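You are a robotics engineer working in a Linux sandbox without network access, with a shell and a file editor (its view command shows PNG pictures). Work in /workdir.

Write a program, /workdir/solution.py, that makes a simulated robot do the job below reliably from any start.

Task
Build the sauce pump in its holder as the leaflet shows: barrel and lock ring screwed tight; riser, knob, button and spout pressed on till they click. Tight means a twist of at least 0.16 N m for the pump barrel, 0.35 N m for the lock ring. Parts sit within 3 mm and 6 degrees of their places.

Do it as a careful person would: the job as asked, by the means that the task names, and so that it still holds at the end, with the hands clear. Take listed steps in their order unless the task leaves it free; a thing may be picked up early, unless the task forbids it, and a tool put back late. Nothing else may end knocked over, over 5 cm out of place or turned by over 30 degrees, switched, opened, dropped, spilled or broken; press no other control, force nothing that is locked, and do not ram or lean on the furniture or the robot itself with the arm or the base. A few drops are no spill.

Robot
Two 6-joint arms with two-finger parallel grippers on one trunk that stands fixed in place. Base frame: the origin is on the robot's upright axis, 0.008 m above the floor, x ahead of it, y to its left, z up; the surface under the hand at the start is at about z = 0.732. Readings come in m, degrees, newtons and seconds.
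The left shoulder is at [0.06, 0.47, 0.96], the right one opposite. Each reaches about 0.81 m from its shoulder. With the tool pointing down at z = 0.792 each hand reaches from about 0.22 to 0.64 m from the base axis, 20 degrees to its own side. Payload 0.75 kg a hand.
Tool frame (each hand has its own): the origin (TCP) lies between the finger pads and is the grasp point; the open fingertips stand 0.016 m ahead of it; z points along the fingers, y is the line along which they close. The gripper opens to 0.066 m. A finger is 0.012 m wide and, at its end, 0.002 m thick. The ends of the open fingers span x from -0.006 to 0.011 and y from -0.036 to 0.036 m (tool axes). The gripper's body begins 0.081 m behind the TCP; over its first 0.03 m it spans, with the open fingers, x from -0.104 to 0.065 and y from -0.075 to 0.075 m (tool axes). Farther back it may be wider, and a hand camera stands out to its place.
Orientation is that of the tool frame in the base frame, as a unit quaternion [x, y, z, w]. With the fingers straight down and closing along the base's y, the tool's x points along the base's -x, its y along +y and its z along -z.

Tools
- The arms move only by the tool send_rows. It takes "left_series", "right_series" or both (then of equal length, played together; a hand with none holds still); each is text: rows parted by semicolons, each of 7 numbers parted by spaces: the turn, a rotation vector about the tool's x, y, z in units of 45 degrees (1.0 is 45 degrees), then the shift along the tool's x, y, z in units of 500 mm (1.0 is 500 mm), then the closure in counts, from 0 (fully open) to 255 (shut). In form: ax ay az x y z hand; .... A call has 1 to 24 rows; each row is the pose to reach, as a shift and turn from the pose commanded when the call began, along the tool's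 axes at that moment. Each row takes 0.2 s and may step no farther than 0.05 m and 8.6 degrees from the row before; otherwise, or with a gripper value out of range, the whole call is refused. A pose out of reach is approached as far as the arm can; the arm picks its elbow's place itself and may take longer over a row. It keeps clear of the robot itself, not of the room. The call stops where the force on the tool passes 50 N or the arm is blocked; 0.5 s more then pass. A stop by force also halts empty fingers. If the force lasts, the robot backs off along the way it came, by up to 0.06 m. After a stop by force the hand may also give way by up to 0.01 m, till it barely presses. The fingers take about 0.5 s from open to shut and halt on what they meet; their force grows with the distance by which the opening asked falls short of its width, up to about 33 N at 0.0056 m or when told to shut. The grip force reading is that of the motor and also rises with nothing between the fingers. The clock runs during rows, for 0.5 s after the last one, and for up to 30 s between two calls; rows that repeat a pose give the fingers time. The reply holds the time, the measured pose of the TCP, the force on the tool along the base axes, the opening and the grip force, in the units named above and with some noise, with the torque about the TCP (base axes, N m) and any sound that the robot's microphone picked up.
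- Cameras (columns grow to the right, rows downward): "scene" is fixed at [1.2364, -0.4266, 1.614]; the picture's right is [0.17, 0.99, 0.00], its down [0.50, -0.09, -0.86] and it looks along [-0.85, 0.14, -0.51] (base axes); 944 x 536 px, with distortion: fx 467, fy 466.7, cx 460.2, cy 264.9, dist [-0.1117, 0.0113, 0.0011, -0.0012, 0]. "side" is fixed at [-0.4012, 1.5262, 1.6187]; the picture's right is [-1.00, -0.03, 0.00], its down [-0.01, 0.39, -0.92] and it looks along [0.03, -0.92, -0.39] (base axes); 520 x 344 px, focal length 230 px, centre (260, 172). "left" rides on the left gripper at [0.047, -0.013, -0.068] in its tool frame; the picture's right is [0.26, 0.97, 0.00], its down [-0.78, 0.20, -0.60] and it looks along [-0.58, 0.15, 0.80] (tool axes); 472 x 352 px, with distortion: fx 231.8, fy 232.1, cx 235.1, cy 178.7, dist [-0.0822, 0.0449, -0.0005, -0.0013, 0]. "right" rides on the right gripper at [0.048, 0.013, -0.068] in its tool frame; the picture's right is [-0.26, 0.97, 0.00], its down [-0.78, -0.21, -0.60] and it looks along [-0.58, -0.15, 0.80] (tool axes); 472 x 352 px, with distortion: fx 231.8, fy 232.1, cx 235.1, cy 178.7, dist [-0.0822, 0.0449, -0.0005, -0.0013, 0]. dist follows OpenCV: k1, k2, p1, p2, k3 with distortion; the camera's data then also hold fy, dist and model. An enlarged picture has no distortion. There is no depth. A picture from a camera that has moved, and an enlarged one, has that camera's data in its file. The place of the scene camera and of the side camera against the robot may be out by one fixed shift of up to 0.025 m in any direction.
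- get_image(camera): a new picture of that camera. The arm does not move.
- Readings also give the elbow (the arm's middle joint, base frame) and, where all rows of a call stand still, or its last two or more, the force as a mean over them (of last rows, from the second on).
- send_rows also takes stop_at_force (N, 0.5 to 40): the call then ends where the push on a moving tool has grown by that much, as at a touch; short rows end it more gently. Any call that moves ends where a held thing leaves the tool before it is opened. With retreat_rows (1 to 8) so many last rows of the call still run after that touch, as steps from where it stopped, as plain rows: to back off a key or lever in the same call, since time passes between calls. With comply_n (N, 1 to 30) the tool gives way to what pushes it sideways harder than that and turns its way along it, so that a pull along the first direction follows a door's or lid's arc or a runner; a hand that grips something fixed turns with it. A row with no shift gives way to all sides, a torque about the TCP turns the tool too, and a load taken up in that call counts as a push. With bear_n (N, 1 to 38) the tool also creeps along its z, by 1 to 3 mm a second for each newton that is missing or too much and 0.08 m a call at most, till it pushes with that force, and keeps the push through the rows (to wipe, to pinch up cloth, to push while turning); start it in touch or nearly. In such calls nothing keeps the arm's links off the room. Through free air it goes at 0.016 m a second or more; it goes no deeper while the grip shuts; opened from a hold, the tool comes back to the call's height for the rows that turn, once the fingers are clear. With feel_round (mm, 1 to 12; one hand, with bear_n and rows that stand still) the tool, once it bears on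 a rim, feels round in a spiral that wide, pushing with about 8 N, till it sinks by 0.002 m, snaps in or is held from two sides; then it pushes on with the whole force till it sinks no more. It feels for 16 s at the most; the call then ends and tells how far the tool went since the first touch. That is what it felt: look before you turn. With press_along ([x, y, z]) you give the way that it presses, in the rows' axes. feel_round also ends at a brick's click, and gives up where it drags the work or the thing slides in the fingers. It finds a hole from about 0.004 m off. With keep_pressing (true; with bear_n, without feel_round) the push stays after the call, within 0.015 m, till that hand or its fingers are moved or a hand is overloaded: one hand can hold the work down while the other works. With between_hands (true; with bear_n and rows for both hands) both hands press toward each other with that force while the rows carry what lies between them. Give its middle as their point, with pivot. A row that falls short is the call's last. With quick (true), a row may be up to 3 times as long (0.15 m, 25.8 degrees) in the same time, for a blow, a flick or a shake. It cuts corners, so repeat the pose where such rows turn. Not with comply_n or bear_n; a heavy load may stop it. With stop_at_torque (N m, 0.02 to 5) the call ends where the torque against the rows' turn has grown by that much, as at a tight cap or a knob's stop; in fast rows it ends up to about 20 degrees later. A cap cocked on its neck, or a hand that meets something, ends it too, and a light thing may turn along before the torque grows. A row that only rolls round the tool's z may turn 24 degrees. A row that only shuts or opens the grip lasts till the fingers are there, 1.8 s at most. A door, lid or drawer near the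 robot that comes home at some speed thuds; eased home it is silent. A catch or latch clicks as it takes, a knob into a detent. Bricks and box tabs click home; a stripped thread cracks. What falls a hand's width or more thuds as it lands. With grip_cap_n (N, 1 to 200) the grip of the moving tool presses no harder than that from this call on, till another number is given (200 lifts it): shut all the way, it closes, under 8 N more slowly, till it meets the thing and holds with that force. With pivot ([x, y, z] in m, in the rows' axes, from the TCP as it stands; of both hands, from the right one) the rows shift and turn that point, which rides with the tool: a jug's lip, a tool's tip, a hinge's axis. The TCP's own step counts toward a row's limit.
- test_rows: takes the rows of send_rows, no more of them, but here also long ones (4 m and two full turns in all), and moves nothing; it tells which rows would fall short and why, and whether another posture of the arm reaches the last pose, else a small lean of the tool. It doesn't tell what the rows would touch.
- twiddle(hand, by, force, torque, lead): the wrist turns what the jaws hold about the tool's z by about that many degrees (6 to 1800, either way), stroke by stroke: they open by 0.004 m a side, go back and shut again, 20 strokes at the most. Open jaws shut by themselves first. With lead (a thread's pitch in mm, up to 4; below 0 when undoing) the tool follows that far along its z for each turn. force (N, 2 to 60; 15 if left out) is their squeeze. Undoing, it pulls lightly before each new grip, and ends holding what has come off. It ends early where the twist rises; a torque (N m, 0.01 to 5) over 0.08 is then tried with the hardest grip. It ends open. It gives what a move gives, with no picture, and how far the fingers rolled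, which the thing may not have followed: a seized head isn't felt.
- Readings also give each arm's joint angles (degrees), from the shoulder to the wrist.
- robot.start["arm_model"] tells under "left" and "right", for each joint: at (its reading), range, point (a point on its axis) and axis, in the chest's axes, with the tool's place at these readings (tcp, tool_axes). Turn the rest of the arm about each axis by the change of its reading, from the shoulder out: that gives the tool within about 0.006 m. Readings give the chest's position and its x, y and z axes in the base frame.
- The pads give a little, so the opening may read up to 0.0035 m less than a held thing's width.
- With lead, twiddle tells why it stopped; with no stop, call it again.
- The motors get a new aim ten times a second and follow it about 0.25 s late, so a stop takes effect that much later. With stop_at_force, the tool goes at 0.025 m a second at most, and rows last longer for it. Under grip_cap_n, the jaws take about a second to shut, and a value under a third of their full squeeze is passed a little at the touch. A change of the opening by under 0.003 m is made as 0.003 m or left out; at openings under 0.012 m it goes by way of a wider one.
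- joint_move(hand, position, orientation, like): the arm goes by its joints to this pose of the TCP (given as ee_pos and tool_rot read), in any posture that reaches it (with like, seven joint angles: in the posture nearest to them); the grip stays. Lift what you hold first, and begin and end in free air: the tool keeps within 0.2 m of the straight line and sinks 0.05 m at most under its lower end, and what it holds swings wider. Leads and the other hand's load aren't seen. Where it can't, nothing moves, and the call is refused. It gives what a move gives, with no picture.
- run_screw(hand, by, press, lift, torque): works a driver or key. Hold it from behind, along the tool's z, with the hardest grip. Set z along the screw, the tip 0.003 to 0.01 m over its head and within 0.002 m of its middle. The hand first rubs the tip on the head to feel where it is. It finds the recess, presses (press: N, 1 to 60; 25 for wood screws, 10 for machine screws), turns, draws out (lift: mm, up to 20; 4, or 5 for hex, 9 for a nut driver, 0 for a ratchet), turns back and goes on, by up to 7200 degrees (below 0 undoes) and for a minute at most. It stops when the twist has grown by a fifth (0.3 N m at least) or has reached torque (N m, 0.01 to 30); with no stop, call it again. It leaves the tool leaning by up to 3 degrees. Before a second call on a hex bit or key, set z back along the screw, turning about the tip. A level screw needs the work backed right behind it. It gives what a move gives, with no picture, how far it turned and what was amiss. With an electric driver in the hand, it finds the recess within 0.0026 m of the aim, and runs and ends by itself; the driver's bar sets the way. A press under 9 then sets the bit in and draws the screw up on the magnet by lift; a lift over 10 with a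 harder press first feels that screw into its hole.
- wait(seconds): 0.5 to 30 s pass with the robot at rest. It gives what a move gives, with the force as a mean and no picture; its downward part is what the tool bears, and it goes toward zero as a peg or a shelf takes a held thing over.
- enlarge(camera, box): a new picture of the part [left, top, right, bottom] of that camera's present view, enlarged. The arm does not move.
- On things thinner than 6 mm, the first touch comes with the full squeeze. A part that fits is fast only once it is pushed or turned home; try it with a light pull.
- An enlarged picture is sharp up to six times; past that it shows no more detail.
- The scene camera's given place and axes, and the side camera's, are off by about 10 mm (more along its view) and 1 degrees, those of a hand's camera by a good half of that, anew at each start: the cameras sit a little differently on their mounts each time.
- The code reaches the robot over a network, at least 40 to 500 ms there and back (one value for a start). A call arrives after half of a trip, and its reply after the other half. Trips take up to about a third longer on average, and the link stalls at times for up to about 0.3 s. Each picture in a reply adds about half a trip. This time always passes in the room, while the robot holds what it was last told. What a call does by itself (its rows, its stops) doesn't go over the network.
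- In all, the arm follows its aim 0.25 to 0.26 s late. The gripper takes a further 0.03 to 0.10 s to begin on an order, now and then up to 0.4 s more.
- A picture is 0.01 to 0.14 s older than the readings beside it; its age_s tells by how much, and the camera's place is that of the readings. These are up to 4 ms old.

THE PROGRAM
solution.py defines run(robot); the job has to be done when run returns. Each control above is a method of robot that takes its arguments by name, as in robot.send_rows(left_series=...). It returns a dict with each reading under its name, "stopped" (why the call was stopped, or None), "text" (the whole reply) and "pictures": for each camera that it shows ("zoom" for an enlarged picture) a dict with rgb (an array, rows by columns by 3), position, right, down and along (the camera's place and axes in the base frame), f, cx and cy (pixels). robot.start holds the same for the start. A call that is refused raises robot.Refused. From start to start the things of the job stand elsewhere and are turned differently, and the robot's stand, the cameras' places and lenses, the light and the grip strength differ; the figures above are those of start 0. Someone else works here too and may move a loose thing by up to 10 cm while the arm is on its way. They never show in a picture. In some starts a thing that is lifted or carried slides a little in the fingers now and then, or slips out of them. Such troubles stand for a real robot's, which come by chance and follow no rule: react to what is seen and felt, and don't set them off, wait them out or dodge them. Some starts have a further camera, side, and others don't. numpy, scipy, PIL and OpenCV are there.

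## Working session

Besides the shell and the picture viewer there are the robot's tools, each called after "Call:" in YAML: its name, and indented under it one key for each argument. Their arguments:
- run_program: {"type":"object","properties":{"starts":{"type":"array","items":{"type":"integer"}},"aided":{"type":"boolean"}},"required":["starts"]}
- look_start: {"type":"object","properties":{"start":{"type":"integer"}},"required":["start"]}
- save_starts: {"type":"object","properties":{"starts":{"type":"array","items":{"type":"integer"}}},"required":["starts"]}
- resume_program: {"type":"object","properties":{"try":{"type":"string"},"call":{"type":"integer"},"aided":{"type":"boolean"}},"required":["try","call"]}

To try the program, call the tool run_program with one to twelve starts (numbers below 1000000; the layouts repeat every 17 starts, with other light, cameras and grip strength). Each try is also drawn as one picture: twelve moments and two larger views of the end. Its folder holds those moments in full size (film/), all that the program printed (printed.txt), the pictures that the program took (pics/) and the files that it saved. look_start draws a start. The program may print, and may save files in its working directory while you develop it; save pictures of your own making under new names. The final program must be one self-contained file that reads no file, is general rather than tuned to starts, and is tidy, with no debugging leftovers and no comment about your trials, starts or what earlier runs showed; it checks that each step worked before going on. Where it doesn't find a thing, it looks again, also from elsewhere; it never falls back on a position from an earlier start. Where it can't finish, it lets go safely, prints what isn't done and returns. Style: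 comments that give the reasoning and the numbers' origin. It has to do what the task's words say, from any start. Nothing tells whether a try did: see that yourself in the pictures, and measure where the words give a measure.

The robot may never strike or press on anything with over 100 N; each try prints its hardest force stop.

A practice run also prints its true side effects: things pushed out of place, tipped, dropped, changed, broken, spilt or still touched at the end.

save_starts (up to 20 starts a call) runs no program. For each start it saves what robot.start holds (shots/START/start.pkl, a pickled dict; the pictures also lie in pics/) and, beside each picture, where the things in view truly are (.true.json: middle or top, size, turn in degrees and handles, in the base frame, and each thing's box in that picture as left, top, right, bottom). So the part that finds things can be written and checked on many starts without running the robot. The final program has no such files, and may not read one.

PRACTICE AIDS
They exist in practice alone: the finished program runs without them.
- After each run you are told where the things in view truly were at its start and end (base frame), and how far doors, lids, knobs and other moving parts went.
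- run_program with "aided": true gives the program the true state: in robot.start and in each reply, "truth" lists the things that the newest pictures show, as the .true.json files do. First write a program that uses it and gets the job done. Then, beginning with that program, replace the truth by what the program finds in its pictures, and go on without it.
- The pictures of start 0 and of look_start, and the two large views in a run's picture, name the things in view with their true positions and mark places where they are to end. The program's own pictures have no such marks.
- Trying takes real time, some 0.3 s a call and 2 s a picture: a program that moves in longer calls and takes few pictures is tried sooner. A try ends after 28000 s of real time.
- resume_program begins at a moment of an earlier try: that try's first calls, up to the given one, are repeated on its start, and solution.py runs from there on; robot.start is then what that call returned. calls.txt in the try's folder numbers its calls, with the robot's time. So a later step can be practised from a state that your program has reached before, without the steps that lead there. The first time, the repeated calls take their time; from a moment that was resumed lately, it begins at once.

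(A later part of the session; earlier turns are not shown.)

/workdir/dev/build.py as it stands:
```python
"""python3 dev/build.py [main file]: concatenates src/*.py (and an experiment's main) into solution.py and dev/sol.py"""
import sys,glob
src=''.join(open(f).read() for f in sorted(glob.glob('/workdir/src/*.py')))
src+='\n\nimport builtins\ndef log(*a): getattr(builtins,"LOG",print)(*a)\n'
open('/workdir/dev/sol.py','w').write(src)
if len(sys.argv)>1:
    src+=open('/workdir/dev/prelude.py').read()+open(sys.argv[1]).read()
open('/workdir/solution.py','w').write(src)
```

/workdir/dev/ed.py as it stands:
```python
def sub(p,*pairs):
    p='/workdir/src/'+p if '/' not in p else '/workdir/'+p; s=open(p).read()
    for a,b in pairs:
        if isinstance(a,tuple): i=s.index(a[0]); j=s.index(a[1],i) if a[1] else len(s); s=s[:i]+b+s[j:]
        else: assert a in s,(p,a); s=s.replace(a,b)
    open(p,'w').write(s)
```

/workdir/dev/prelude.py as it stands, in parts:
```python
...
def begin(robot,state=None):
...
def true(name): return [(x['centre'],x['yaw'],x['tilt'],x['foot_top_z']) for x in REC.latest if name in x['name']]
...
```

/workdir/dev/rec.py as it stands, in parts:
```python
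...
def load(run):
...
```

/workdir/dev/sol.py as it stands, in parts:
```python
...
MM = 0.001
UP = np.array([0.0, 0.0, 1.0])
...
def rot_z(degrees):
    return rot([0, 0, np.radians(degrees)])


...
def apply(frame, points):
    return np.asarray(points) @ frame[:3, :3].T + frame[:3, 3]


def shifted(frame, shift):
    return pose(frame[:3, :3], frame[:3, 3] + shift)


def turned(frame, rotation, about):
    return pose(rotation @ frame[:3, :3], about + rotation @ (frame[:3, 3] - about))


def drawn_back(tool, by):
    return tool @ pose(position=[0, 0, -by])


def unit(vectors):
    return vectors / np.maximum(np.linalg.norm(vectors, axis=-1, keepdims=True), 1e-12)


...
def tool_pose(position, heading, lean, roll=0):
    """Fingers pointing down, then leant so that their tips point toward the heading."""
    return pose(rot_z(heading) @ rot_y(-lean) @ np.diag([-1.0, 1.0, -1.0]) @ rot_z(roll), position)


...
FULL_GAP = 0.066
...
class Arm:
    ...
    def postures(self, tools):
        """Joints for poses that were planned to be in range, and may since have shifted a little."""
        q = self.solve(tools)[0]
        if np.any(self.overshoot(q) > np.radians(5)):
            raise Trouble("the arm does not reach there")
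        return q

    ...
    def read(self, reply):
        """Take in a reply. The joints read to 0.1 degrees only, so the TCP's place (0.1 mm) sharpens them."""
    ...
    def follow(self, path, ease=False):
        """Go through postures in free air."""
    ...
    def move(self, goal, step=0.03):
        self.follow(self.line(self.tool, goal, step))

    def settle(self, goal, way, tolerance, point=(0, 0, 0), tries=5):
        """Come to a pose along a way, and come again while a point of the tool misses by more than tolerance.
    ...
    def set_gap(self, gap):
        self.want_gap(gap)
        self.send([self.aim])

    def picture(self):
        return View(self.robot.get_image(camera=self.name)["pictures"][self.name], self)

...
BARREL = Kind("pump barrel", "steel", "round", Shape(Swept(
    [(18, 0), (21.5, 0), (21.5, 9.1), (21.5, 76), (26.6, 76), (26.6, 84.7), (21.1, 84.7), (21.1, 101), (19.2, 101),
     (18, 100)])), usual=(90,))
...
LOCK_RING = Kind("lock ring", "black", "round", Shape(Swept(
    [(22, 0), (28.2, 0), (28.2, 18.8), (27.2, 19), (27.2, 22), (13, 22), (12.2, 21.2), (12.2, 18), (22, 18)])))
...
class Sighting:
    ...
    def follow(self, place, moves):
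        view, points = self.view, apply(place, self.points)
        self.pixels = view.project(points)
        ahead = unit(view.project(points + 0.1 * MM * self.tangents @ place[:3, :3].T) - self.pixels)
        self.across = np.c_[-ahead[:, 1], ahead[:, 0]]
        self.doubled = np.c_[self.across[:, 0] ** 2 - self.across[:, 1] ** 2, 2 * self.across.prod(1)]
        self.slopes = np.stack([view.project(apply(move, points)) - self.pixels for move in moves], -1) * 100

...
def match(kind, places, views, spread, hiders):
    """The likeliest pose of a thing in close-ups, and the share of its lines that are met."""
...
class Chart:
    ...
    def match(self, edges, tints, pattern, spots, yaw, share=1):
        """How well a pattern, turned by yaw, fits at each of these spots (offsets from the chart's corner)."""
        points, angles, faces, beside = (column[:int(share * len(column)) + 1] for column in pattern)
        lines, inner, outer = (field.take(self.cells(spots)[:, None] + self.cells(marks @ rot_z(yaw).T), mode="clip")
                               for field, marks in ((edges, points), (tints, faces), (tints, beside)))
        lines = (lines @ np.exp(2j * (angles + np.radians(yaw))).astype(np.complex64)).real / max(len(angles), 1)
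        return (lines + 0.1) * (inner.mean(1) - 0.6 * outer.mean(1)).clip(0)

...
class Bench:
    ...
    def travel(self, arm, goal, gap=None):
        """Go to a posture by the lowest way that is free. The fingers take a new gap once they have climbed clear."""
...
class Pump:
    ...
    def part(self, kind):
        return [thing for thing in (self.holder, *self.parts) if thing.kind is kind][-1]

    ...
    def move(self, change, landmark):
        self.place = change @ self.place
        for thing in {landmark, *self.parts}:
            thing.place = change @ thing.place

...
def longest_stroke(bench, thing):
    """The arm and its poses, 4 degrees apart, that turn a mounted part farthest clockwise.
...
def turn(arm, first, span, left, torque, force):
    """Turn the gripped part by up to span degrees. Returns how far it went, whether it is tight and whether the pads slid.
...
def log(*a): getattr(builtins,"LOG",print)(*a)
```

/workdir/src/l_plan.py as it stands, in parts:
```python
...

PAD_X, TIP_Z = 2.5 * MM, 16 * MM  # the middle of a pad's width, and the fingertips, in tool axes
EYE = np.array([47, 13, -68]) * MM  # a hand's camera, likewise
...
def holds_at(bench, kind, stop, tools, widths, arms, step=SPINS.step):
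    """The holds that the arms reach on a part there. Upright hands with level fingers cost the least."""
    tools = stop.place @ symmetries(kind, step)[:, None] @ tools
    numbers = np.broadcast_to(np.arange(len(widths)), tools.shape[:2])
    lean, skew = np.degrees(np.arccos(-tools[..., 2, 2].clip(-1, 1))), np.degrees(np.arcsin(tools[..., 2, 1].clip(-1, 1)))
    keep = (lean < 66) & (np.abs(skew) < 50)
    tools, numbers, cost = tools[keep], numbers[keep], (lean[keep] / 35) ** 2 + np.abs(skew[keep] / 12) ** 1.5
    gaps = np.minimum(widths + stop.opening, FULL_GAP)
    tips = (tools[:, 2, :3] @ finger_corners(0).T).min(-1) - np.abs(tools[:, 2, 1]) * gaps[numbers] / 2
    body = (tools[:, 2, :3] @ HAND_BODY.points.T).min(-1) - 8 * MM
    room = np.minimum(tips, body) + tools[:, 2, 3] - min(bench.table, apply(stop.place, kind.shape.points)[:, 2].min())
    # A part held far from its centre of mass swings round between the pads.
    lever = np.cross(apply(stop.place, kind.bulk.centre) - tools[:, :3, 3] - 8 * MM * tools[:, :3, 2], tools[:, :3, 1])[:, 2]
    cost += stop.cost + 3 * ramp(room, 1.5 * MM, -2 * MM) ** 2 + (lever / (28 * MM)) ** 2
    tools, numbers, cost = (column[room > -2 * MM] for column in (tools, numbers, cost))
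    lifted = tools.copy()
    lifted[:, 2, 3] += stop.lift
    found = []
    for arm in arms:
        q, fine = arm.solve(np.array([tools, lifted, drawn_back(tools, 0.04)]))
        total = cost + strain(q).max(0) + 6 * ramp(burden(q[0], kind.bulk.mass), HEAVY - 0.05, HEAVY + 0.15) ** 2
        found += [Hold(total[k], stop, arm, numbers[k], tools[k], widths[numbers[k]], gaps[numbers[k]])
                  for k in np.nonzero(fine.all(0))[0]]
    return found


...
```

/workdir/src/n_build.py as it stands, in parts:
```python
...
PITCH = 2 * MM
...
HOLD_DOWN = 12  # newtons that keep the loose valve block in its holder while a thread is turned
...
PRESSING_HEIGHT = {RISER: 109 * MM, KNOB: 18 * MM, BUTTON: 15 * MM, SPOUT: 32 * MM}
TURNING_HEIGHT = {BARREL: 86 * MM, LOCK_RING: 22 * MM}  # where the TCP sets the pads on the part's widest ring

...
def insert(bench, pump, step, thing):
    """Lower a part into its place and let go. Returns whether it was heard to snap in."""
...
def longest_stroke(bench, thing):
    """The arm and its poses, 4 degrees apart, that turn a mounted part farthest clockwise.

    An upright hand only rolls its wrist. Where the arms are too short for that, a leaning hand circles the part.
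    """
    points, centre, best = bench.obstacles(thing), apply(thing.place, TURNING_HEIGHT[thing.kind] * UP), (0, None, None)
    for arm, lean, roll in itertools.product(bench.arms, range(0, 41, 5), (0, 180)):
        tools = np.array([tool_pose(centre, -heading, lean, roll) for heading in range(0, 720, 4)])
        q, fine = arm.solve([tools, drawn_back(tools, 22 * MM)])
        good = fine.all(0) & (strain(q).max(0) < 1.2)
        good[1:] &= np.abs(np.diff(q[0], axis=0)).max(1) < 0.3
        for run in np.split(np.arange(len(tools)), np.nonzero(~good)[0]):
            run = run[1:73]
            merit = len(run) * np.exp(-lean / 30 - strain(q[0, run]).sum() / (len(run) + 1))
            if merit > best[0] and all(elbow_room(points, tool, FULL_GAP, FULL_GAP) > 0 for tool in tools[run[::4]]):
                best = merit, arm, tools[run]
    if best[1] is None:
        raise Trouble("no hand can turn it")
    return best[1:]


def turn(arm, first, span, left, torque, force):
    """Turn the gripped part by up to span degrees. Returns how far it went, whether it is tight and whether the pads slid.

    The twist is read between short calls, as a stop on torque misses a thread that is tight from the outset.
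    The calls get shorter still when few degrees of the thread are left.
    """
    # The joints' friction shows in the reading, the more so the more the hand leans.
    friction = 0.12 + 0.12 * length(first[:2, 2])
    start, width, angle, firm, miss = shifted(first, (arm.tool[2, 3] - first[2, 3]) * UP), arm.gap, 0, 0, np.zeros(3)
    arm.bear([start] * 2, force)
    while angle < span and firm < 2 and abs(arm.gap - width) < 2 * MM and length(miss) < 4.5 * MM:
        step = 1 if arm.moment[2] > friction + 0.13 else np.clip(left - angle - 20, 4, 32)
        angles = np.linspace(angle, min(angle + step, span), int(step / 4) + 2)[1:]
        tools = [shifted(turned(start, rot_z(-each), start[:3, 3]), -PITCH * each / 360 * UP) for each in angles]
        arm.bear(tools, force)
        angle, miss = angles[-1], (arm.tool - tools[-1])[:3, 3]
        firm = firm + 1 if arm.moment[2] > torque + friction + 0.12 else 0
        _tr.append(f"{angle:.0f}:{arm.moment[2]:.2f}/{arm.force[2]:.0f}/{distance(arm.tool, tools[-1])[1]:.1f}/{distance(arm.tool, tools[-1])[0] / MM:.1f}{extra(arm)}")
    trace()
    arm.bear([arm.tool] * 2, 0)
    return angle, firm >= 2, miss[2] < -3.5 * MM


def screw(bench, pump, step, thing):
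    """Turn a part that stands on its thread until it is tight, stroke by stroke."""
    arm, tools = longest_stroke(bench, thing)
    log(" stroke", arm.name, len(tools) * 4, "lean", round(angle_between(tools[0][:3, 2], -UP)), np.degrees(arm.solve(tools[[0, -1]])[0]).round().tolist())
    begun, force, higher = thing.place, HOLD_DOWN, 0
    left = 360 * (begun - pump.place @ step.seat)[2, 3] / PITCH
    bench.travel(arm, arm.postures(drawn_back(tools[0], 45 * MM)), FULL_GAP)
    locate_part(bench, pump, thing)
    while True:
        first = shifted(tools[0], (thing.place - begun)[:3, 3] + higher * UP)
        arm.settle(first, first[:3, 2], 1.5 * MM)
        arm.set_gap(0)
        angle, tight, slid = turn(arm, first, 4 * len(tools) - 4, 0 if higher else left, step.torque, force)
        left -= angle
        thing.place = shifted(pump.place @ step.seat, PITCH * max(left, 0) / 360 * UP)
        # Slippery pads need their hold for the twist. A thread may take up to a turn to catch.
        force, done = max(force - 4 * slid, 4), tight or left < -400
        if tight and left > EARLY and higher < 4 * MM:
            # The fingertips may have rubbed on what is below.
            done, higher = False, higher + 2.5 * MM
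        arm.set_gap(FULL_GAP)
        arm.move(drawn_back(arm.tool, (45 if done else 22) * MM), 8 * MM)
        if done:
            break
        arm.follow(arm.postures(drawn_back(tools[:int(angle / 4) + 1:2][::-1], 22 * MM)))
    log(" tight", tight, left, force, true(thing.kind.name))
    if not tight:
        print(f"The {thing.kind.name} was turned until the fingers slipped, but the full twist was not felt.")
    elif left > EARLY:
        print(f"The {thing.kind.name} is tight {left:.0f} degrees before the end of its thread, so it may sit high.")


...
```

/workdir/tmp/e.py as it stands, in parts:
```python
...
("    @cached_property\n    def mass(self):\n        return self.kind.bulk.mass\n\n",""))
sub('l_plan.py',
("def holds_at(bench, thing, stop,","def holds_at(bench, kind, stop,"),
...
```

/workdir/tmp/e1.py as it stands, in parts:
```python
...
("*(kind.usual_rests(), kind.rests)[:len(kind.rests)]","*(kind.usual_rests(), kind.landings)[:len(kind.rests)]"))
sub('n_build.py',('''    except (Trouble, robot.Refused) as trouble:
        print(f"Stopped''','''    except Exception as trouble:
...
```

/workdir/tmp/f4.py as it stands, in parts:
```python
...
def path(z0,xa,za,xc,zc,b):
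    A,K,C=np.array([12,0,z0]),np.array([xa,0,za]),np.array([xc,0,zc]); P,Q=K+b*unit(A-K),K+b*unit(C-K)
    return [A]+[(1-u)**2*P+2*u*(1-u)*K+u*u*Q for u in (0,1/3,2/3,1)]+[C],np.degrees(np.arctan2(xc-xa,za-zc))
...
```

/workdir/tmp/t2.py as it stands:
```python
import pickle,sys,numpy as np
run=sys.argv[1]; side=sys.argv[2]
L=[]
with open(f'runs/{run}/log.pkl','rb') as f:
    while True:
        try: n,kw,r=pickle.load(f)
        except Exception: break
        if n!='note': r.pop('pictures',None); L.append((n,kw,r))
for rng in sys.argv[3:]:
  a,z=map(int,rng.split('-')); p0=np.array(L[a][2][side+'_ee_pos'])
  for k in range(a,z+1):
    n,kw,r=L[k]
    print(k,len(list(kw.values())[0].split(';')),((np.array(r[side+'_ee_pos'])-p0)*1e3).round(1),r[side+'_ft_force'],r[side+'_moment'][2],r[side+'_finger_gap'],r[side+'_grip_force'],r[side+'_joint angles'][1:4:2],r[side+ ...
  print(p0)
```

```bash
cd /workdir && cat src/g_gripper.py; cat > tmp/t3.py <<'E'
import pickle,sys,numpy as np,glob,re,os
rows=[]
for d in sorted(glob.glob('runs/05[3-9]*')+glob.glob('runs/062*')):
    if not os.path.exists(d+'/log.txt'): continue
    T=open(d+'/log.txt').read().split('\n')
    if not any('STEP 0' in l for l in T): continue
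    L=[]
    with open(d+'/log.pkl','rb') as f:
        while True:
            try: n,kw,r=pickle.load(f)
            except Exception: break
            if n!='note': r.pop('pictures',None); L.append(r)
    on=False
    for l in T:
        if 'STEP' in l: step=l.split('STEP')[1]
        if ' stroke ' in l: on=True; side=l.split()[2]; out=f'{d[5:]} {step} {side} lean {l.split()[5]}:'; 
        elif ' tight ' in l and on: on=False; print(out[:330])
        elif on and 'settle' in l: k=int(l[1:l.index(']')]); z=float(l.split('[')[2].split(']')[0].split()[2])
        elif on and ' path ' in l:
            m=float(l.split()[-1].split('/')[-1]) if re.match(r'[\d.]+$',l.split()[-1].split('/')[-1]) else -1
            out+=f' {z:+.1f}/{L[k+1][side+"_finger_gap"]*1e3:.1f}{"!" if m>4.4 else ""}'
E
python3 tmp/t3.py
```

```text
# ---------------------------------------------------------------- the gripper
# Measured in pictures that one hand took of the other. Sections are (z, x from, x to, y from, y to) in tool axes.

def lofted(*sections):
    return Hull([(x, y, z) for z, *spans in sections for x in spans[:2] for y in spans[2:]])


FINGER_SECTIONS = ((16, -2.3, 8.3, 0, 2), (-35, -24, 21, 3.5, 22), (-50, -30, 29, 5, 25), (-75, -28, 20, 5, 25))
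FINGERS = {side: Shape(lofted(*[(z, x0, x1, side * y0, side * y1) for z, x0, x1, y0, y1 in FINGER_SECTIONS]))
           for side in (1, -1)}
HAND_BODY = Shape(lofted((-75, -42, 28, -75, 75), (-110, -42, 28, -75, 75)),
                  lofted((-70, 28, 66, -25, 25), (-96, 28, 66, -25, 25)),
                  lofted((-93, -108, -100, -23, 23), (-115, -120, -42, -23, 23), (-141, -85, -42, -23, 23)),
                  lofted(*[(z, -45, front, -35, 35) for z, front in ((-110, 30), (-150, 34), (-190, 37), (-230, 40))]))


def fingers_at(tool, gap):
    return [(shape, tool @ pose(position=[0, side * gap / 2, 0])) for side, shape in FINGERS.items()]


def finger_corners(gap):
    return np.vstack([apply(place, shape.points) for shape, place in fingers_at(np.eye(4), gap)])


HAND_CORNERS = np.vstack([finger_corners(40 * MM), HAND_BODY.points])
054_start104  3 pump barrel left lean 0: -0.5/52.9 -0.8/52.6 +0.9/52.9
054_start104  9 lock ring left lean 0: +1.0/56.0 +0.8/54.9 +0.5/55.7 +1.6/55.7
054_start110  3 pump barrel right lean 25: -1.2/53.2! +0.4/51.8 +0.7/51.8 +0.5/52.4 +0.3/52.1 -0.7/51.8 -0.6/52.1
054_start110  9 lock ring right lean 25: +0.9/55.1 +0.1/55.6 +0.8/55.9 +0.5/55.1 -1.1/55.6 +0.2/55.9 -0.3/55.1 -0.1/55.6 -1.5/55.9 -0.2/54.8 +0.6/55.6! -1.9/55.9
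054_start111  3 pump barrel right lean 0: +0.2/53.6 +1.4/52.9 -0.7/53.3
054_start111  9 lock ring right lean 0: -2.2/55.5 -2.0/55.9 +0.3/54.8 -0.6/55.9
054_start112  3 pump barrel right lean 0: -0.1/52.4 -1.0/52.7 -0.5/52.7
054_start112  9 lock ring right lean 0: -0.2/55.2 -0.3/55.5 -0.5/55.8 +0.0/54.9
054_start113  3 pump barrel right lean 0: +0.8/52.7 -0.2/52.7 +1.7/52.9
054_start113  9 lock ring right lean 0: +0.7/55.2 -1.6/55.9 +2.2/55.0 +1.7/55.7
054_start114  3 pump barrel left lean 25: +1.3/52.5 +1.4/52.8 +0.1/53.5 +1.1/52.1 +0.7/53.1 -1.2/53.5 -0.4/51.8 +0.4/53.1
054_start114  9 lock ring left lean 30: +0.6/54.8 -0.9/55.1 -0.0/55.8 -0.1/55.8 +1.5/55.4 -0.5/54.8 +0.4/55.1 -0.7/55.8 -0.0/55.8 +1.9/55.4 +1.0/54.8
054_start115  3 pump barrel left lean 30: -0.9/53.4 -1.1/51.7 +0.7/53.4 +0.8/52.6 +0.9/52.7 -0.4/53.2 +0.6/51.7
054_start115  9 lock ring left lean 30: -2.3/55.2 +0.2/55.7 -0.8/55.4 +0.5/55.4 -0.3/55.7 +0.7/55.0 -0.0/55.8 -0.1/55.0 -1.0/55.7 -1.6/55.2 +0.4/55.6
054_start116  3 pump barrel left lean 0: -0.1/52.4 +0.8/52.5 -0.9/53.0
054_start116  9 lock ring left lean 0: +1.4/55.8 +0.1/55.1 -0.6/55.4 +1.5/55.8
054_start81  3 pump barrel right lean 25: +0.1/53.5! +0.3/52.0 +0.8/53.0 -1.0/53.0 -0.3/53.0 +0.2/53.0 -0.1/52.2 +0.1/53.0 +1.3/53.0
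054_start81  9 lock ring right lean 30: -0.8/55.8 +0.5/55.0 -1.2/55.8 +0.2/55.0 +0.3/55.8 +0.5/55.0 +0.1/55.8 +0.1/55.0 -2.5/55.8 +1.1/55.0 -0.1/55.8
059_start117  3 pump barrel right lean 25: -0.9/51.5 -1.9/51.7 -0.5/52.5 -0.5/52.4 +0.0/52.0 -1.6/51.9 -0.3/52.0! -1.5/51.7
059_start117  9 lock ring right lean 25: -1.3/55.1 +0.3/55.4 -0.1/55.8 -1.9/55.8 +0.2/55.6 +0.2/55.1 +1.4/55.3 -0.8/55.6 -0.5/55.9 -0.4/55.8 +0.5/55.1
059_start118  3 pump barrel left lean 5: -0.8/53.6! +1.4/52.5! -1.4/51.8! -0.9/52.5! -0.1/52.5! -0.5/52.2! +0.6/52.9! -1.1/52.5! -0.5/52.9! +0.2/52.9
059_start118  9 lock ring left lean 10: -0.5/55.9! -0.9/55.9! -0.1/55.9! +1.9/55.9! +0.5/55.1! -1.6/55.1! -1.4/55.9! -0.1/55.5! -1.2/55.1! -1.8/55.1! +1.9/55.5! +1.1/55.9! -2.2/55.9! +0.2/55.9! -0.5/55.1! -2.6/55.1
059_start119  3 pump barrel left lean 0: +0.5/53.0 +1.0/52.7 -2.0/53.4
059_start119  9 lock ring left lean 5: -0.6/55.8 +0.8/55.8 +1.3/55.4 +0.5/54.7 +1.3/55.4 +1.2/55.8 -0.2/55.8
059_start120  3 pump barrel left lean 25: +0.1/52.2 -0.1/52.8 +1.1/52.2 -0.8/52.8 +1.4/52.5 -0.3/52.8 -1.4/52.2! -1.4/52.2
059_start120  9 lock ring left lean 25: +1.5/55.6 -1.1/55.6 -1.4/55.3 +2.2/55.6 +1.2/54.9 +0.5/56.0 -0.2/54.9 -0.8/55.6 -1.9/55.6 -0.2/55.6 +0.3/55.6 -0.4/54.9
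059_start121  3 pump barrel left lean 0: +1.6/52.5 +0.5/52.5 +1.0/53.1
059_start121  9 lock ring left lean 0: +1.2/55.5 -0.1/55.8 -0.5/54.9 +0.1/55.8
059_start122  3 pump barrel left lean 0: +1.4/53.2 +0.1/52.8 +0.9/53.6
059_start122  9 lock ring left lean 0: -0.2/55.6 +0.5/54.9 +0.3/55.6 -0.2/55.6
059_start123  3 pump barrel left lean 15: -0.7/53.1 -1.2/51.6 -1.3/53.1 -1.1/52.8! -1.5/51.6 -0.9/53.1 -2.2/52.5! -0.7/53.4
059_start123  9 lock ring left lean 20: -0.2/55.5 -1.4/55.8 -0.5/55.8 +2.0/55.8 -1.2/55.5 -1.7/55.2 -2.5/55.2 +3.6/55.5 +0.9/55.5
059_start124  3 pump barrel left lean 0: -2.2/53.2! -2.2/51.8 -0.1/53.6 -0.4/52.2
059_start124  9 lock ring left lean 0: -2.2/55.6 -2.4/54.9 +1.9/55.6 -0.6/54.9
059_start125  3 pump barrel right lean 20: -1.8/53.0 +0.0/53.4 +0.3/53.3 -0.0/52.6 -0.4/51.7 -1.3/52.0
059_start125  9 lock ring right lean 20: -1.5/55.6 -0.8/55.3 +1.8/55.1 -1.3/55.1 +1.1/55.4 -0.9/55.6 -1.9/55.8 +0.4/55.8 -2.2/55.6 -1.0/55.4
059_start126  3 pump barrel left lean 0: +0.9/53.6 -0.4/51.9 +2.8/53.6
059_start126  9 lock ring left lean 5: +1.6/55.8 -2.1/55.6 -1.8/54.9 -2.3/55.6 -0.2/55.8 -0.8/55.3 -2.1/55.3
062_start140  3 pump barrel left lean 15: -0.3/53.3! -1.3/51.4 -1.9/53.3! -0.6/51.8 -1.7/53.3 -1.2/52.5 +1.3/53.3 -0.5/52.9! +0.8/52.9! -1.2/53.3! -0.1/53.3! -1.5/53.3 -0.5/53.3! +1.1/53.3! -0.1/53.3! +0.3/53.3! -0.1/53.3! -2.3/53.3! -2.3/53.3! -0.7/53.3! +0.1/53.3! -0.7/53.3! -0.1/53.3! +0.6/53.3! +0.8/53.3! -0.5/53.3! -1.9/52.
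062_start140  9 lock ring left lean 15: +0.9/55.9 +0.2/55.1 -1.2/55.9 +1.2/55.1 +0.1/55.9 -0.2/55.1 -0.7/55.9 -1.9/54.8 +0.7/55.9
062_start145  3 pump barrel right lean 0: +2.4/52.5 -0.9/52.9 +0.9/53.3
062_start145  9 lock ring right lean 0: -0.1/55.9 +3.0/55.1 +0.1/55.5 +0.9/55.9
062_start147  3 pump barrel right lean 0: +0.2/53.5 -1.7/52.6 +0.3/53.8
062_start147  9 lock ring right lean 0: -0.1/55.7 +1.3/55.0 +2.8/55.4 +0.8/55.7
062_start148  3 pump barrel left lean 25: +1.5/52.7 +0.7/52.9 -0.0/53.4 -0.3/52.2 +0.6/52.9 -0.9/53.4 +1.3/52.0 -0.8/53.1!
062_start148  9 lock ring left lean 30: -0.2/55.2 -1.4/55.0 -0.3/55.2 -0.6/55.7 -0.5/55.9 -0.1/55.4 -1.9/55.0 +1.9/55.0 -1.7/55.4 +0.4/55.9 -1.3/55.9
062_start149  3 pump barrel right lean 25: -1.9/53.3 +1.2/53.6 +0.4/51.8 -0.9/53.6 +0.6/53.3 -0.6/51.8 +1.0/53.6 +0.3/53.3
062_start149  9 lock ring left lean 30: -1.3/55.8 +0.7/55.1 +0.4/55.4 +0.1/55.4 +1.1/55.1 +0.1/55.8 -0.3/55.4 -0.6/55.4 -1.1/55.8 +0.2/55.1 -1.6/55.4
062_start150  3 pump barrel left lean 0: +1.8/53.6 +1.2/52.8 +0.6/53.6
062_start150  9 lock ring left lean 0: +1.3/55.6 +0.7/54.8 -0.4/55.6 +0.5/55.2
062_start151  3 pump barrel right lean 25: -1.3/53.0 -0.7/53.2 +2.3/53.4 -1.0/53.0 +0.7/52.6 -0.7/51.8 +1.2/52.0
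062_start151  9 lock ring right lean 25: -2.1/55.6 +1.1/55.6 -1.0/55.4 +0.2/55.6 -1.1/55.4 -1.3/55.4 -1.4/55.4 -0.5/55.4 -1.3/55.4 -1.8/55.2
062_start152  3 pump barrel left lean 10: +1.1/52.8! +1.1/53.0! -2.7/51.5! -0.1/52.2! -0.4/52.5! -2.3/53.0! -0.7/53.0! -2.8/51.2! -0.1/53.1! -0.8/53.0
062_start152  9 lock ring left lean 10: -0.2/55.8 -0.2/55.4 -0.6/55.0 -0.1/55.5 +0.6/55.8 +1.3/55.7 +2.6/55.1 +0.3/55.3
062_start153  3 pump barrel left lean 0: +0.4/52.8 +1.1/52.8 +2.5/53.2
062_start153  9 lock ring left lean 5: -0.9/55.2 +2.5/55.7 -1.1/55.2 -1.5/55.7 +2.9/55.7 -1.4/55.4 -0.5/55.7
062_start157  3 pump barrel left lean 15: -1.6/53.3 -1.2/51.5! -0.5/51.7 +1.3/53.3 -0.0/52.7! -0.6/51.7 -1.5/53.3
062_start157  9 lock ring left lean 15: -0.8/55.1 +0.5/55.4 -0.4/55.6 +1.5/55.8 -1.2/55.8 -0.5/55.4 -0.7/55.1 +2.2/55.3 -1.6/55.4 -0.5/55.6
```

```bash
cd /workdir && grep -n "def tool_pose" -A8 src/a_geometry.py; for r in 059_start118 062_start152; do awk '/STEP 3/,/STEP 4/' runs/$r/log.txt | grep -A400 " stroke" | grep -v settle | cut -c1-300; done;  python3 tmp/t2.py 062_start152 left $(awk '/STEP 3/,/STEP 4/' runs/062_start152/log.txt | grep -A400 " stroke" | grep settle | sed -n 2p | sed 's/\[\([0-9]*\)\].*/\1/' | awk '{print $1"-"$1+9}')
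```

```text
105:def tool_pose(position, heading, lean, roll=0):
106-    """Fingers pointing down, then leant so that their tips point toward the heading."""
107-    return pose(rot_z(heading) @ rot_y(-lean) @ np.diag([-1.0, 1.0, -1.0]) @ rot_z(roll), position)
[237]  stroke left 176 lean 5 [[45.0, 58.0, 35.0, -5.0, 87.0, 89.0], [41.0, 58.0, 35.0, 5.0, 87.0, -87.0]]
[240]  mouth 0.5 [ 2.67  3.97 -0.39]
[250]  path 32:0.05/16/0.6/2.8 64:0.06/16/0.6/3.4 96:0.05/12/0.7/3.9 128:0.06/9/0.6/3.9 160:0.06/8/0.7/5.9
[263]  path 32:0.07/15/0.9/2.8 64:0.01/14/0.7/5.0
[272]  path 32:0.05/15/0.6/2.8 64:0.06/15/0.9/4.6
[281]  path 32:0.09/14/0.7/3.6 64:0.09/14/0.6/5.1
[291]  path 32:0.05/13/0.4/3.6 64:0.05/13/0.7/4.5
[302]  path 32:0.10/14/0.6/3.0 64:0.06/15/0.9/4.0 96:0.04/9/0.9/4.9
[312]  path 32:0.07/13/0.9/4.3 64:0.05/14/0.7/5.2
[324]  path 32:0.07/12/0.6/3.0 64:0.05/14/0.5/3.6 96:0.07/8/0.3/4.6
[334]  path 28:0.11/15/0.6/4.4 32:0.09/14/0.5/3.9 36:0.09/14/0.2/5.6
[354]  path 4:0.07/14/0.4/1.7 8:0.06/14/0.4/1.9 12:0.10/16/0.4/2.3 16:0.09/14/0.2/2.6 20:0.11/14/0.3/2.8 24:0.13/13/0.5/2.9 28:0.20/13/0.7/3.2 32:0.19/12/0.5/3.5 36:0.21/14/0.8/3.9 40:0.26/12/1.0/3.9 44:0.20/9/0.9/4.0 48:0.71/10/2.4/4.3 49:0.75/6/2.8/3.9
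[357]  tight True -37.0 8 [([0.483, 0.076, 0.817], 74.0, 0, [0.767, 0.868])]
[357] checkpoint s3
[357] STEP 4 riser pipe
[232]  stroke left 168 lean 10 [[46.0, 58.0, 35.0, -10.0, 86.0, 87.0], [40.0, 57.0, 36.0, 10.0, 86.0, -85.0]]
[235]  mouth 0.53 [1.02 3.67 0.1 ]
[243]  path 32:0.04/16/0.2/1.9 64:0.04/14/0.4/3.1 96:0.03/9/0.5/3.6 128:0.03/9/0.6/3.5 160:0.06/8/0.5/4.6
[255]  path 32:0.05/16/0.2/1.7 64:0.06/16/0.5/3.3 96:0.04/12/0.4/4.0 128:0.07/10/0.3/4.7
[267]  path 32:0.07/16/0.2/1.7 64:0.01/16/0.6/3.2 96:0.06/10/0.5/3.7 128:0.06/9/0.6/4.5
[278]  path 32:0.06/16/0.5/3.0 64:0.07/16/0.6/3.9 96:0.03/11/0.4/4.7
[292]  path 32:0.06/17/0.3/1.9 64:0.06/17/0.5/3.3 96:0.06/10/0.4/3.6 128:0.04/10/0.4/5.1
[303]  path 32:0.04/16/0.2/2.2 60:0.00/12/0.5/5.8
[324]  path 4:0.07/15/0.3/0.8 8:0.14/16/0.4/0.9 12:0.14/16/0.5/0.9 16:0.16/14/0.6/1.1 20:0.17/15/0.6/1.4 24:0.18/15/0.6/1.0 28:0.23/14/0.9/1.4 32:0.43/13/2.0/2.3 33:0.34/9/1.5/1.4 34:0.39/13/1.6/2.1 35:0.28/7/1.3/2.1 36:0.13/9/0.9/3.6 40:0.04/10/0.6/6.8
[334]  path 4:0.18/7/1.0/3.1 8:0.06/9/0.2/5.1
[346]  path 4:0.51/10/1.8/3.7 5:0.42/10/1.8/3.8 6:0.41/9/1.7/4.2 7:0.40/9/1.9/4.4 8:0.22/10/1.0/4.7
[361]  path 4:0.47/12/1.8/1.3 5:0.38/12/1.3/2.0 6:0.39/8/1.7/2.1 7:0.33/8/1.4/2.3 8:0.17/11/0.7/2.9 12:0.45/6/1.9/3.5 13:0.45/9/1.8/3.9
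[364]  tight True -49.0 4 [([0.484, 0.077, 0.817], 73.0, 0, [0.767, 0.868])]
[364] checkpoint s3
[364] STEP 4 riser pipe
248 14 [0. 0. 0.] [4.4, -4.4, -0.7] 0.01 0.0659 0.0 [57.0, 36.1] 89.1
249 13 [-0.1  1.1 -4.1] [0.7, -1.1, 1.6] 0.0 0.0659 0.2 [56.9, 37.0] 88.5
250 1 [-0.2  1.2 -4.4] [0.7, -1.3, 3.0] 0.04 0.053 32.8 [56.9, 37.0] 88.6
251 2 [ 0.   1.3 -4.3] [-4.5, 5.5, 10.6] 0.02 0.053 33.6 [57.1, 36.7] 88.8
252 9 [ 0.3  0.1 -5.9] [8.9, -9.0, 16.2] 0.05 0.053 32.9 [51.0, 48.5] 77.7
253 9 [-0.4 -2.2 -7. ] [9.5, -9.4, 16.3] 0.06 0.053 33.5 [47.9, 54.6] 71.1
254 9 [-3.1 -3.2 -7.1] [0.6, -2.6, 12.5] 0.04 0.053 33.3 [47.4, 55.4] 70.6
255 9 [-4.8 -3.6 -6.7] [-4.8, 1.0, 10.2] 0.07 0.053 33.1 [50.1, 50.4] 76.2
256 2 [-4.9 -3.8 -7. ] [1.6, -2.3, 2.8] -0.03 0.053 33.5 [50.1, 50.4] 76.1
257 1 [-4.9 -3.8 -7. ] [1.3, -0.3, -0.1] -0.02 0.066 0.1 [50.1, 50.4] 76.1
[0.4899 0.0851 0.8614]
```

```bash
cd /workdir && cat > tmp/exp_t.py <<'E'
import traceback
def run(robot):
    b=begin(robot,'062_start140/s3.pkl'); pump=b.pump; thing=pump.part(BARREL)
    try:
        arm,tools=longest_stroke(b,thing); log('x axis',tools[0][:3,0],'z',tools[0][:3,2])
        b.travel(arm,arm.postures(drawn_back(tools[0],45*MM)),FULL_GAP)
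        for k in (0,4):
          for dz,dx in [(0,0),(3,0),(6,0),(0,-3),(3,-3),(0,3),(3,3),(-3,0),(3,-6),(0,0)]:
            first=shifted(tools[k],dz*MM*UP+dx*MM*unit(tools[k][:3,0]*[1,1,0]))
            arm.move(drawn_back(first,22*MM),8*MM)
            arm.settle(first,first[:3,2],1.2*MM); arm.set_gap(0)
            log('TRY',k,dz,dx,'gap',arm.gap)
            angle,tight,slid=turn(arm,first,16,0,0.5,4)
            arm.set_gap(FULL_GAP); arm.move(drawn_back(arm.tool,22*MM),8*MM)
            if (dz,dx)==(0,0): arm.picture(); log(true('barrel'))
    except Exception as e: log(traceback.format_exc())
E
python3 dev/build.py tmp/exp_t.py
```

```text
(no output)
```

Call:
resume_program:
  try: "062_start140"
  call: 802
  aided: true

```text
start 140: the program ran to its end; ended at 2015 s after 263 calls; force stops 0; side effects: none; picture: runs/063_start140/film.png
truly, at the start (base frame, m): valve block middle [0.329, -0.041, 0.75], turned 70.0 degrees; valve ball middle [0.3, -0.283, 0.741], turned 42.0 degrees; return spring middle [0.417, 0.382, 0.755], turned 138.0 degrees; piston middle [0.451, 0.147, 0.786], turned 158.0 degrees; rod guide middle [0.322, 0.085, 0.745], turned -134.0 degrees; pump lid middle [0.418, -0.209, 0.74], turned -93.0 degrees; portion ring middle [0.296, -0.212, 0.737], turned 44.0 degrees; portion ring middle [0.502, -0.382, 0.737], turned -108.0 degrees; pump barrel middle [0.596, -0.077, 0.758], turned -1.0 degrees; riser pipe middle [0.444, -0.054, 0.752], turned -142.0 degrees; lock ring middle [0.316, 0.223, 0.744], turned -34.0 degrees; pump knob middle [0.323, -0.397, 0.744], turned -94.0 degrees; colour button middle [0.682, -0.289, 0.74], turned 57.0 degrees; spout middle [0.608, 0.112, 0.743], turned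 -73.0 degrees; drying board middle [0.575, -0.255, 0.744], turned -87.0 degrees
truly, at the end (base frame, m): valve block middle [0.485, 0.004, 0.755], turned -89.0 degrees; valve ball middle [0.487, -0.034, 0.758], turned -146.0 degrees; return spring middle [0.417, 0.382, 0.755], turned 138.0 degrees; piston middle [0.451, 0.147, 0.786], turned 158.0 degrees; rod guide middle [0.322, 0.085, 0.745], turned -134.0 degrees; pump lid middle [0.418, -0.209, 0.74], turned -93.0 degrees; portion ring middle [0.502, -0.382, 0.737], turned -108.0 degrees; pump barrel middle [0.485, 0.032, 0.81], turned -102.0 degrees; riser pipe middle [0.422, 0.239, 0.787], turned 39.0 degrees; lock ring middle [0.316, 0.223, 0.744], turned -34.0 degrees; pump knob middle [0.323, -0.397, 0.744], turned -94.0 degrees; colour button middle [0.682, -0.289, 0.74], turned 57.0 degrees; spout middle [0.608, 0.112, 0.743], turned -73.0 degrees; pump leaflet middle [0.801, 0.046, 0.865], turned -92.0 degrees; drying board middle [0.575, -0.255, 0.744], turned -87.0 degrees; ham rose middle [0.432, -0.643, 0.745], turned -104.0 degrees
```

```bash
cd /workdir; grep -v settle runs/063_start140/log.txt | cut -c1-330
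```

```text
[802] x axis [-0.91 -0.33 -0.26] z [ 0.24  0.09 -0.97]
[806] TRY 0 0 0 gap 0.0529
[814]  path 4:-0.05/11/0.6/2.6 8:0.22/10/0.7/3.7 12:0.35/10/1.3/3.9 13:0.34/9/1.0/4.0 14:0.31/8/0.9/4.1 15:0.17/0/1.3/4.1 16:0.24/4/1.0/5.7
[818] [([0.484, 0.033, 0.81], -99.0, 0, [0.76, 0.861])]
[823] TRY 0 3 0 gap 0.0533
[828]  path 4:0.29/10/1.1/1.7 5:0.25/11/1.1/2.1 9:0.06/9/0.5/3.6 13:0.13/9/0.4/4.9
[834] TRY 0 6 0 gap 0.0533
[838]  path 4:0.19/12/0.9/1.7 8:0.08/10/0.6/3.8 12:0.02/9/0.6/5.4
[844] TRY 0 0 -3 gap 0.0533
[846]  path 4:-0.03/7/0.6/6.3
[854] TRY 0 3 -3 gap 0.0533
[858]  path 4:0.00/11/0.3/2.6 8:0.07/10/0.3/4.2 12:0.21/9/0.9/5.1
[865] TRY 0 0 3 gap 0.0533
[869]  path 4:0.21/12/0.6/2.0 8:0.12/10/0.6/4.2 12:0.14/6/0.7/10.5
[876] TRY 0 3 3 gap 0.0533
[880]  path 4:0.14/11/0.6/2.1 8:-0.02/10/0.7/4.4 12:0.24/9/0.8/5.8
[886] TRY 0 -3 0 gap 0.0514
[887]  path 
[895] TRY 0 3 -6 gap 0.0525
[903]  path 4:0.19/11/0.5/2.0 8:0.22/10/0.8/2.7 12:0.36/9/1.0/3.8 13:0.38/9/1.1/3.8 14:0.36/9/1.2/3.7 15:0.25/6/1.2/3.5 16:0.39/9/1.2/3.5
[910] TRY 0 0 0 gap 0.0533
[913]  path 4:0.31/12/1.3/1.6 5:0.02/1/0.7/3.8
[917] [([0.483, 0.032, 0.81], -100.0, 0, [0.76, 0.861])]
[920] TRY 4 0 0 gap 0.0518
[928]  path 4:0.48/11/1.7/2.2 5:0.67/12/2.1/2.3 6:0.67/8/2.8/2.4 7:0.75/8/2.9/2.3 8:0.87/6/3.0/2.2 9:0.74/11/2.8/3.0 10:0.34/8/0.7/7.5
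[932] [([0.484, 0.033, 0.81], -102.0, 0, [0.76, 0.861])]
[937] TRY 4 3 0 gap 0.0518
[941]  path 4:0.76/13/2.5/1.1 5:0.98/14/3.3/1.0 6:0.91/13/3.5/1.4
[947] TRY 4 6 0 gap 0.0518
[953]  path 4:0.65/13/2.2/1.0 5:0.83/12/2.6/1.2 6:0.69/12/2.7/1.7 7:0.81/10/3.3/1.7 8:0.87/11/3.1/2.2
[959] TRY 4 0 -3 gap 0.0518
[967]  path 4:0.56/11/1.7/1.5 5:0.65/11/2.2/1.5 6:0.74/10/2.5/1.8 7:0.74/10/2.7/2.3 8:0.71/8/2.6/2.6 9:0.77/8/2.8/2.8 10:0.37/8/1.3/5.7
[974] TRY 4 3 -3 gap 0.0518
[986]  path 4:0.53/13/1.9/1.2 5:0.51/11/2.1/1.5 6:0.75/9/2.8/1.5 7:0.74/11/2.5/2.0 8:0.71/12/2.8/2.2 9:0.75/9/3.0/2.4 10:0.72/10/2.4/3.1 11:0.73/11/2.5/3.4 12:0.70/10/2.5/3.9 13:0.71/10/2.6/4.3 14:0.65/10/2.7/4.7
[994] TRY 4 0 3 gap 0.0518
[1006]  path 4:0.51/10/1.6/1.8 5:0.57/12/1.9/2.2 6:0.66/12/2.3/2.0 7:0.72/8/2.9/2.2 8:0.75/11/2.8/2.4 9:0.76/12/2.9/2.9 10:0.66/11/2.6/3.1 11:0.67/8/2.4/3.3 12:0.62/11/2.0/3.9 13:0.65/11/2.0/4.3 14:0.60/10/1.8/4.8
[1012] TRY 4 3 3 gap 0.0518
[1022]  path 4:0.43/11/1.5/1.8 5:0.58/10/1.8/2.2 6:0.71/12/2.2/2.4 7:0.74/8/2.8/2.6 8:0.80/10/2.8/2.7 9:0.68/8/2.6/3.2 10:0.69/10/2.4/3.4 11:0.70/10/1.9/4.2 12:0.67/11/2.1/4.6
[1028] TRY 4 -3 0 gap 0.0514
[1033]  path 4:0.43/13/1.3/1.7 5:0.41/10/1.4/2.2 6:0.50/12/1.6/2.3 7:0.41/6/1.5/4.9
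[1040] TRY 4 3 -6 gap 0.0518
[1050]  path 4:0.41/11/1.5/1.9 5:0.49/11/1.6/2.2 6:0.56/11/2.0/2.5 7:0.62/11/2.1/2.9 8:0.64/11/2.5/3.1 9:0.63/10/2.2/3.5 10:0.56/10/2.4/3.8 11:0.59/9/1.8/4.3 12:0.65/9/2.2/4.7
[1056] TRY 4 0 0 gap 0.0514
[1061]  path 4:0.59/11/1.8/1.8 5:0.70/10/2.4/1.9 6:0.88/11/3.0/1.9 7:1.04/10/3.7/2.2
[1065] [([0.485, 0.032, 0.81], -102.0, 0, [0.76, 0.861])]
```

```bash
cd /workdir && cat > tmp/e2.py <<'E'
import sys; sys.path.insert(0,'dev')
from ed import sub
sub('l_plan.py',("PAD_X, TIP_Z = 2.5 * MM, 16 * MM  # the middle of a pad's width, and the fingertips, in tool axes","PAD_X, PAD_Z, TIP_Z = 2.5 * MM, 8 * MM, 16 * MM  # the middle of a pad, and the fingertips, in tool axes"))
sub('n_build.py',("TURNING_HEIGHT = {BARREL: 86 * MM, LOCK_RING: 22 * MM}  # where the TCP sets the pads on the part's widest ring",
"TURNING_HEIGHT = {BARREL: 81 * MM, LOCK_RING: 15 * MM}  # the pads' middle: on the widest ring, with the tips clear of the lid"),
("tools = np.array([tool_pose(centre, -heading, lean, roll) for heading in range(0, 720, 4)])",
 "tools = drawn_back(np.array([tool_pose(centre, -heading, lean, roll) for heading in range(0, 720, 4)]), PAD_Z)"),
("shifted(turned(start, rot_z(-each), start[:3, 3]), -PITCH","shifted(turned(start, rot_z(-each), apply(start, PAD_Z * UP)), -PITCH"),
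("    begun, force, higher = thing.place, HOLD_DOWN, 0\n","    begun, force, higher, skip = thing.place, HOLD_DOWN, 0, 0\n"),
("first = shifted(tools[0], (thing","first = shifted(tools[skip], (thing"),
("turn(arm, first, 4 * len(tools) - 4,","turn(arm, first, 4 * (len(tools) - skip - 1),"),
('''        arm.follow(arm.postures(drawn_back(tools[:int(angle / 4) + 1:2][::-1], 22 * MM)))
''','''        # The pads get little hold across the corners of a twelve-sided collar, so a short stroke is not begun alike again.
        end, skip = skip + int(angle / 4), (skip + 3) % min(8, len(tools)) if angle < 30 else 0
        arm.follow(arm.postures(drawn_back(tools[[*range(end, skip, -2), skip]], 22 * MM)))
'''))
E
python3 tmp/e2.py; grep -n "8 \* MM \* tools" src/*.py; sed -i 's/- 8 \* MM \* tools\[:, :3, 2\]/- PAD_Z * tools[:, :3, 2]/' src/l_plan.py; awk '/STEP 3/,/ stroke/' runs/062_start145/log.txt | cut -c1-420
```

```text
src/l_plan.py:95:    lever = np.cross(apply(stop.place, kind.bulk.centre) - tools[:, :3, 3] - 8 * MM * tools[:, :3, 2], tools[:, :3, 1])[:, 2]
[221] STEP 3 pump barrel
[221] plan pump barrel 4.0
[221] hold left lean 35 [0.48 0.28 0.76] pick [  10.   40.   99.   48.   50. -121.]
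[225]  hover 0.44 [-2.49 -0.54 -0.65] [0.29 1.51 0.  ]
[226]   settle [ 0.19 -0.49 -0.48] 
[227]  gap 0.0425 0.043
[229]  in hand 0.48 [0.82 0.54 0.14] [-0.37 -0.12 -0.44] 0.0425 [([0.474, 0.29, 0.779], -73.0, 86, [0.748, 0.811])] [0.478, 0.288, 0.778]
[229] plan pump barrel 2.6
[229] hold left lean 50 [ 0.46 -0.05  0.81] goal [42. 54. 65. 62. 39. 89.]
[235]  in hand 0.51 [ 0.06 -0.01  0.04] [ 0.   -0.02  0.  ] 0.0425 [([0.46, -0.049, 0.842], 91.0, 0, [0.792, 0.893])] [0.46, -0.051, 0.842]
[237]  mouth 0.52 [ 0.76  0.86 -1.08]
[239]   settle [ 0.43  1.31 -0.61] taxed
[240]   settle [ 0.57  1.28 -0.09] taxed
[241]   settle [-1.65  1.1  -2.19] taxed
[242]   settle [0.12 0.09 1.77] taxed
[246]  path (-0.6 0.9 9.4 F-5) (1.9 -0.3 9.0 F-0) (0.7 -0.0 8.7 F4) (0.7 -0.6 8.3 F4)
[250]  in hand 0.47 [ 0.84 -0.27 -0.32] [ 0.08 -6.62  0.19] 0.0425 [([0.461, -0.052, 0.82], 92.0, 6, [0.767, 0.873])] [0.461, -0.053, 0.819]
[250]  path (1.0 -1.0 8.5 F0) (0.9 -1.0 8.3 F0) (1.9 -1.1 8.5 F1)
[251] TROUBLE it has shifted in the fingers [([0.462, -0.05, 0.835], 90.0, 8, [0.78, 0.889])] 
[251] plan pump barrel 2.6
[251] hold left lean 50 [ 0.46 -0.05  0.81] goal [42. 55. 65. 62. 40. 89.]
[253]  in hand 0.47 [ 0.94 -0.54 -0.3 ] [ 0.24 -6.5   0.37] 0.0425 [([0.458, -0.048, 0.821], 92.0, 8, [0.767, 0.875])] [0.459, -0.049, 0.82]
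[253] plan pump barrel 3.2
[253] hold left lean 56 [ 0.46 -0.05  0.81] goal [41. 55. 68. 76. 40. 76.]
[255]  in hand 0.47 [-0.04  0.53  0.23] [-0.26  0.05 -0.4 ] 0.0425 [([0.459, -0.049, 0.83], 92.0, 1, [0.779, 0.881])] [0.459, -0.051, 0.829]
[257]  mouth 0.54 [-0.13 -0.13 -1.63]
[259]   settle [-0.76  0.24 -0.53] taxed
[260]   settle [-0.74  0.43 -0.63] taxed
[265]  path (1.5 -0.3 10.4 F-4) (1.7 -0.7 10.2 F-2) (1.7 -0.4 10.2 F3) (1.5 -0.6 10.1 F3) (1.3 -0.3 10.1 F5)
[269]  in hand 0.46 [ 0.4  -0.34 -0.  ] [ 0.25 -1.74  0.41] 0.0425 [([0.458, -0.052, 0.82], 95.0, 3, [0.767, 0.872])] [0.459, -0.053, 0.819]
[275]  in hand 0.46 [ 1.01 -0.36 -0.31] [ 0.11 -6.58  0.27] 0.0425 [([0.46, -0.052, 0.82], 94.0, 6, [0.766, 0.873])] [0.46, -0.054, 0.819]
[275]  path (1.4 -0.6 10.2 F-1) (2.5 -1.2 10.2 F0) (1.9 -0.9 9.9 F0) (1.9 -2.6 9.8 F-1) (2.4 -2.1 9.8 F-3) (1.1 -2.3 9.7 F-1) (1.4 -2.2 10.9 F0) (2.1 -2.0 10.0 F1)
[276] TROUBLE it has shifted in the fingers [([0.462, -0.051, 0.834], 92.0, 7, [0.78, 0.888])] 
[276] plan pump barrel 3.2
[276] hold left lean 56 [ 0.45 -0.05  0.8 ] goal [ 64.  56.  68. -76.  41. -76.]
[278] TROUBLE the arm met something [([0.455, -0.045, 0.826], 91.0, 11, [0.77, 0.883])] stopped in row 8 (left hand): the arm was blocked; the commanded pose is now the measured one
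[278] plan pump barrel 7.9
[278] hold left lean 56 [ 0.3  -0.02  0.78] put [47. 66. 53. 55. 85. 59.]
[279] TROUBLE the arm met something [([0.452, -0.041, 0.822], 91.0, 13, [0.764, 0.879])] stopped in row 23 (left hand): the arm was blocked; the commanded pose is now the measured one
[279] plan pump barrel 3.2
[279] hold left lean 56 [ 0.45 -0.05  0.8 ] goal [ 64.  56.  68. -76.  41. -76.]
[280] TROUBLE the arm met something [([0.45, -0.037, 0.822], 91.0, 15, [0.764, 0.881])] stopped in row 24 (left hand): the arm was blocked; the commanded pose is now the measured one
[280] plan pump barrel 3.2
[280] hold left lean 56 [ 0.45 -0.05  0.8 ] goal [ 64.  56.  68. -76.  41. -76.]
[282] TROUBLE the arm met something [([0.447, -0.034, 0.824], 90.0, 18, [0.764, 0.883])] stopped in row 3 (left hand): the arm was blocked; the commanded pose is now the measured one
[282] plan pump barrel 3.2
[282] hold left lean 56 [ 0.45 -0.05  0.8 ] goal [ 64.  56.  68. -76.  41. -76.]
[288]  in hand 0.44 [ 1.05 -0.33 -0.2 ] [ 0.07 -6.41  0.21] 0.0425 [([0.462, -0.054, 0.854], 169.0, 6, [0.8, 0.907])] [0.462, -0.056, 0.853]
[288] plan pump barrel 4.2
[288] hold left lean 63 [ 0.45 -0.05  0.8 ] goal [ 65.  57.  70. -88.  43. -64.]
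[290]  in hand 0.43 [0.02 0.03 0.24] [0.01 0.08 0.03] 0.0425 [([0.461, -0.051, 0.842], 169.0, 1, [0.791, 0.893])] [0.462, -0.052, 0.841]
[292]  mouth 0.54 [-1.86 -0.74  3.5 ]
[294]   settle [-0.27  2.18 -0.98] taxed
[295]   settle [-1.13  1.31 -1.64] taxed
[296]   settle [-1.2   1.91 -1.45] taxed
[297]   settle [-0.83  1.07 -1.94] taxed
[298]   settle [-1.34 -0.02  0.04] taxed
[306]  path (-0.7 0.1 8.8 F-5) (0.4 -0.4 7.3 F-0) (1.2 -0.5 5.2 F-5) (-0.2 0.4 1.0 F-5) (1.7 -1.0 -0.0 F-2) (2.1 -0.9 -0.2 F-0) (1.3 0.5 -0.2 F4) (1.6 0.1 -0.4 F6)
[306]  release [([0.46, -0.051, 0.813], 167.0, 0, [0.762, 0.863])]
[310]  after 0.48 [-1.9   1.31 -0.43] [ 0.28  0.12 -0.  ] [([0.46, -0.051, 0.813], 167.0, 0, [0.762, 0.863])]
[310]  stroke right 288 lean 0 [[46.0, 55.0, 43.0, 0.0, 83.0, -130.0], [46.0, 55.0, 43.0, 0.0, 83.0, 154.0]]
```

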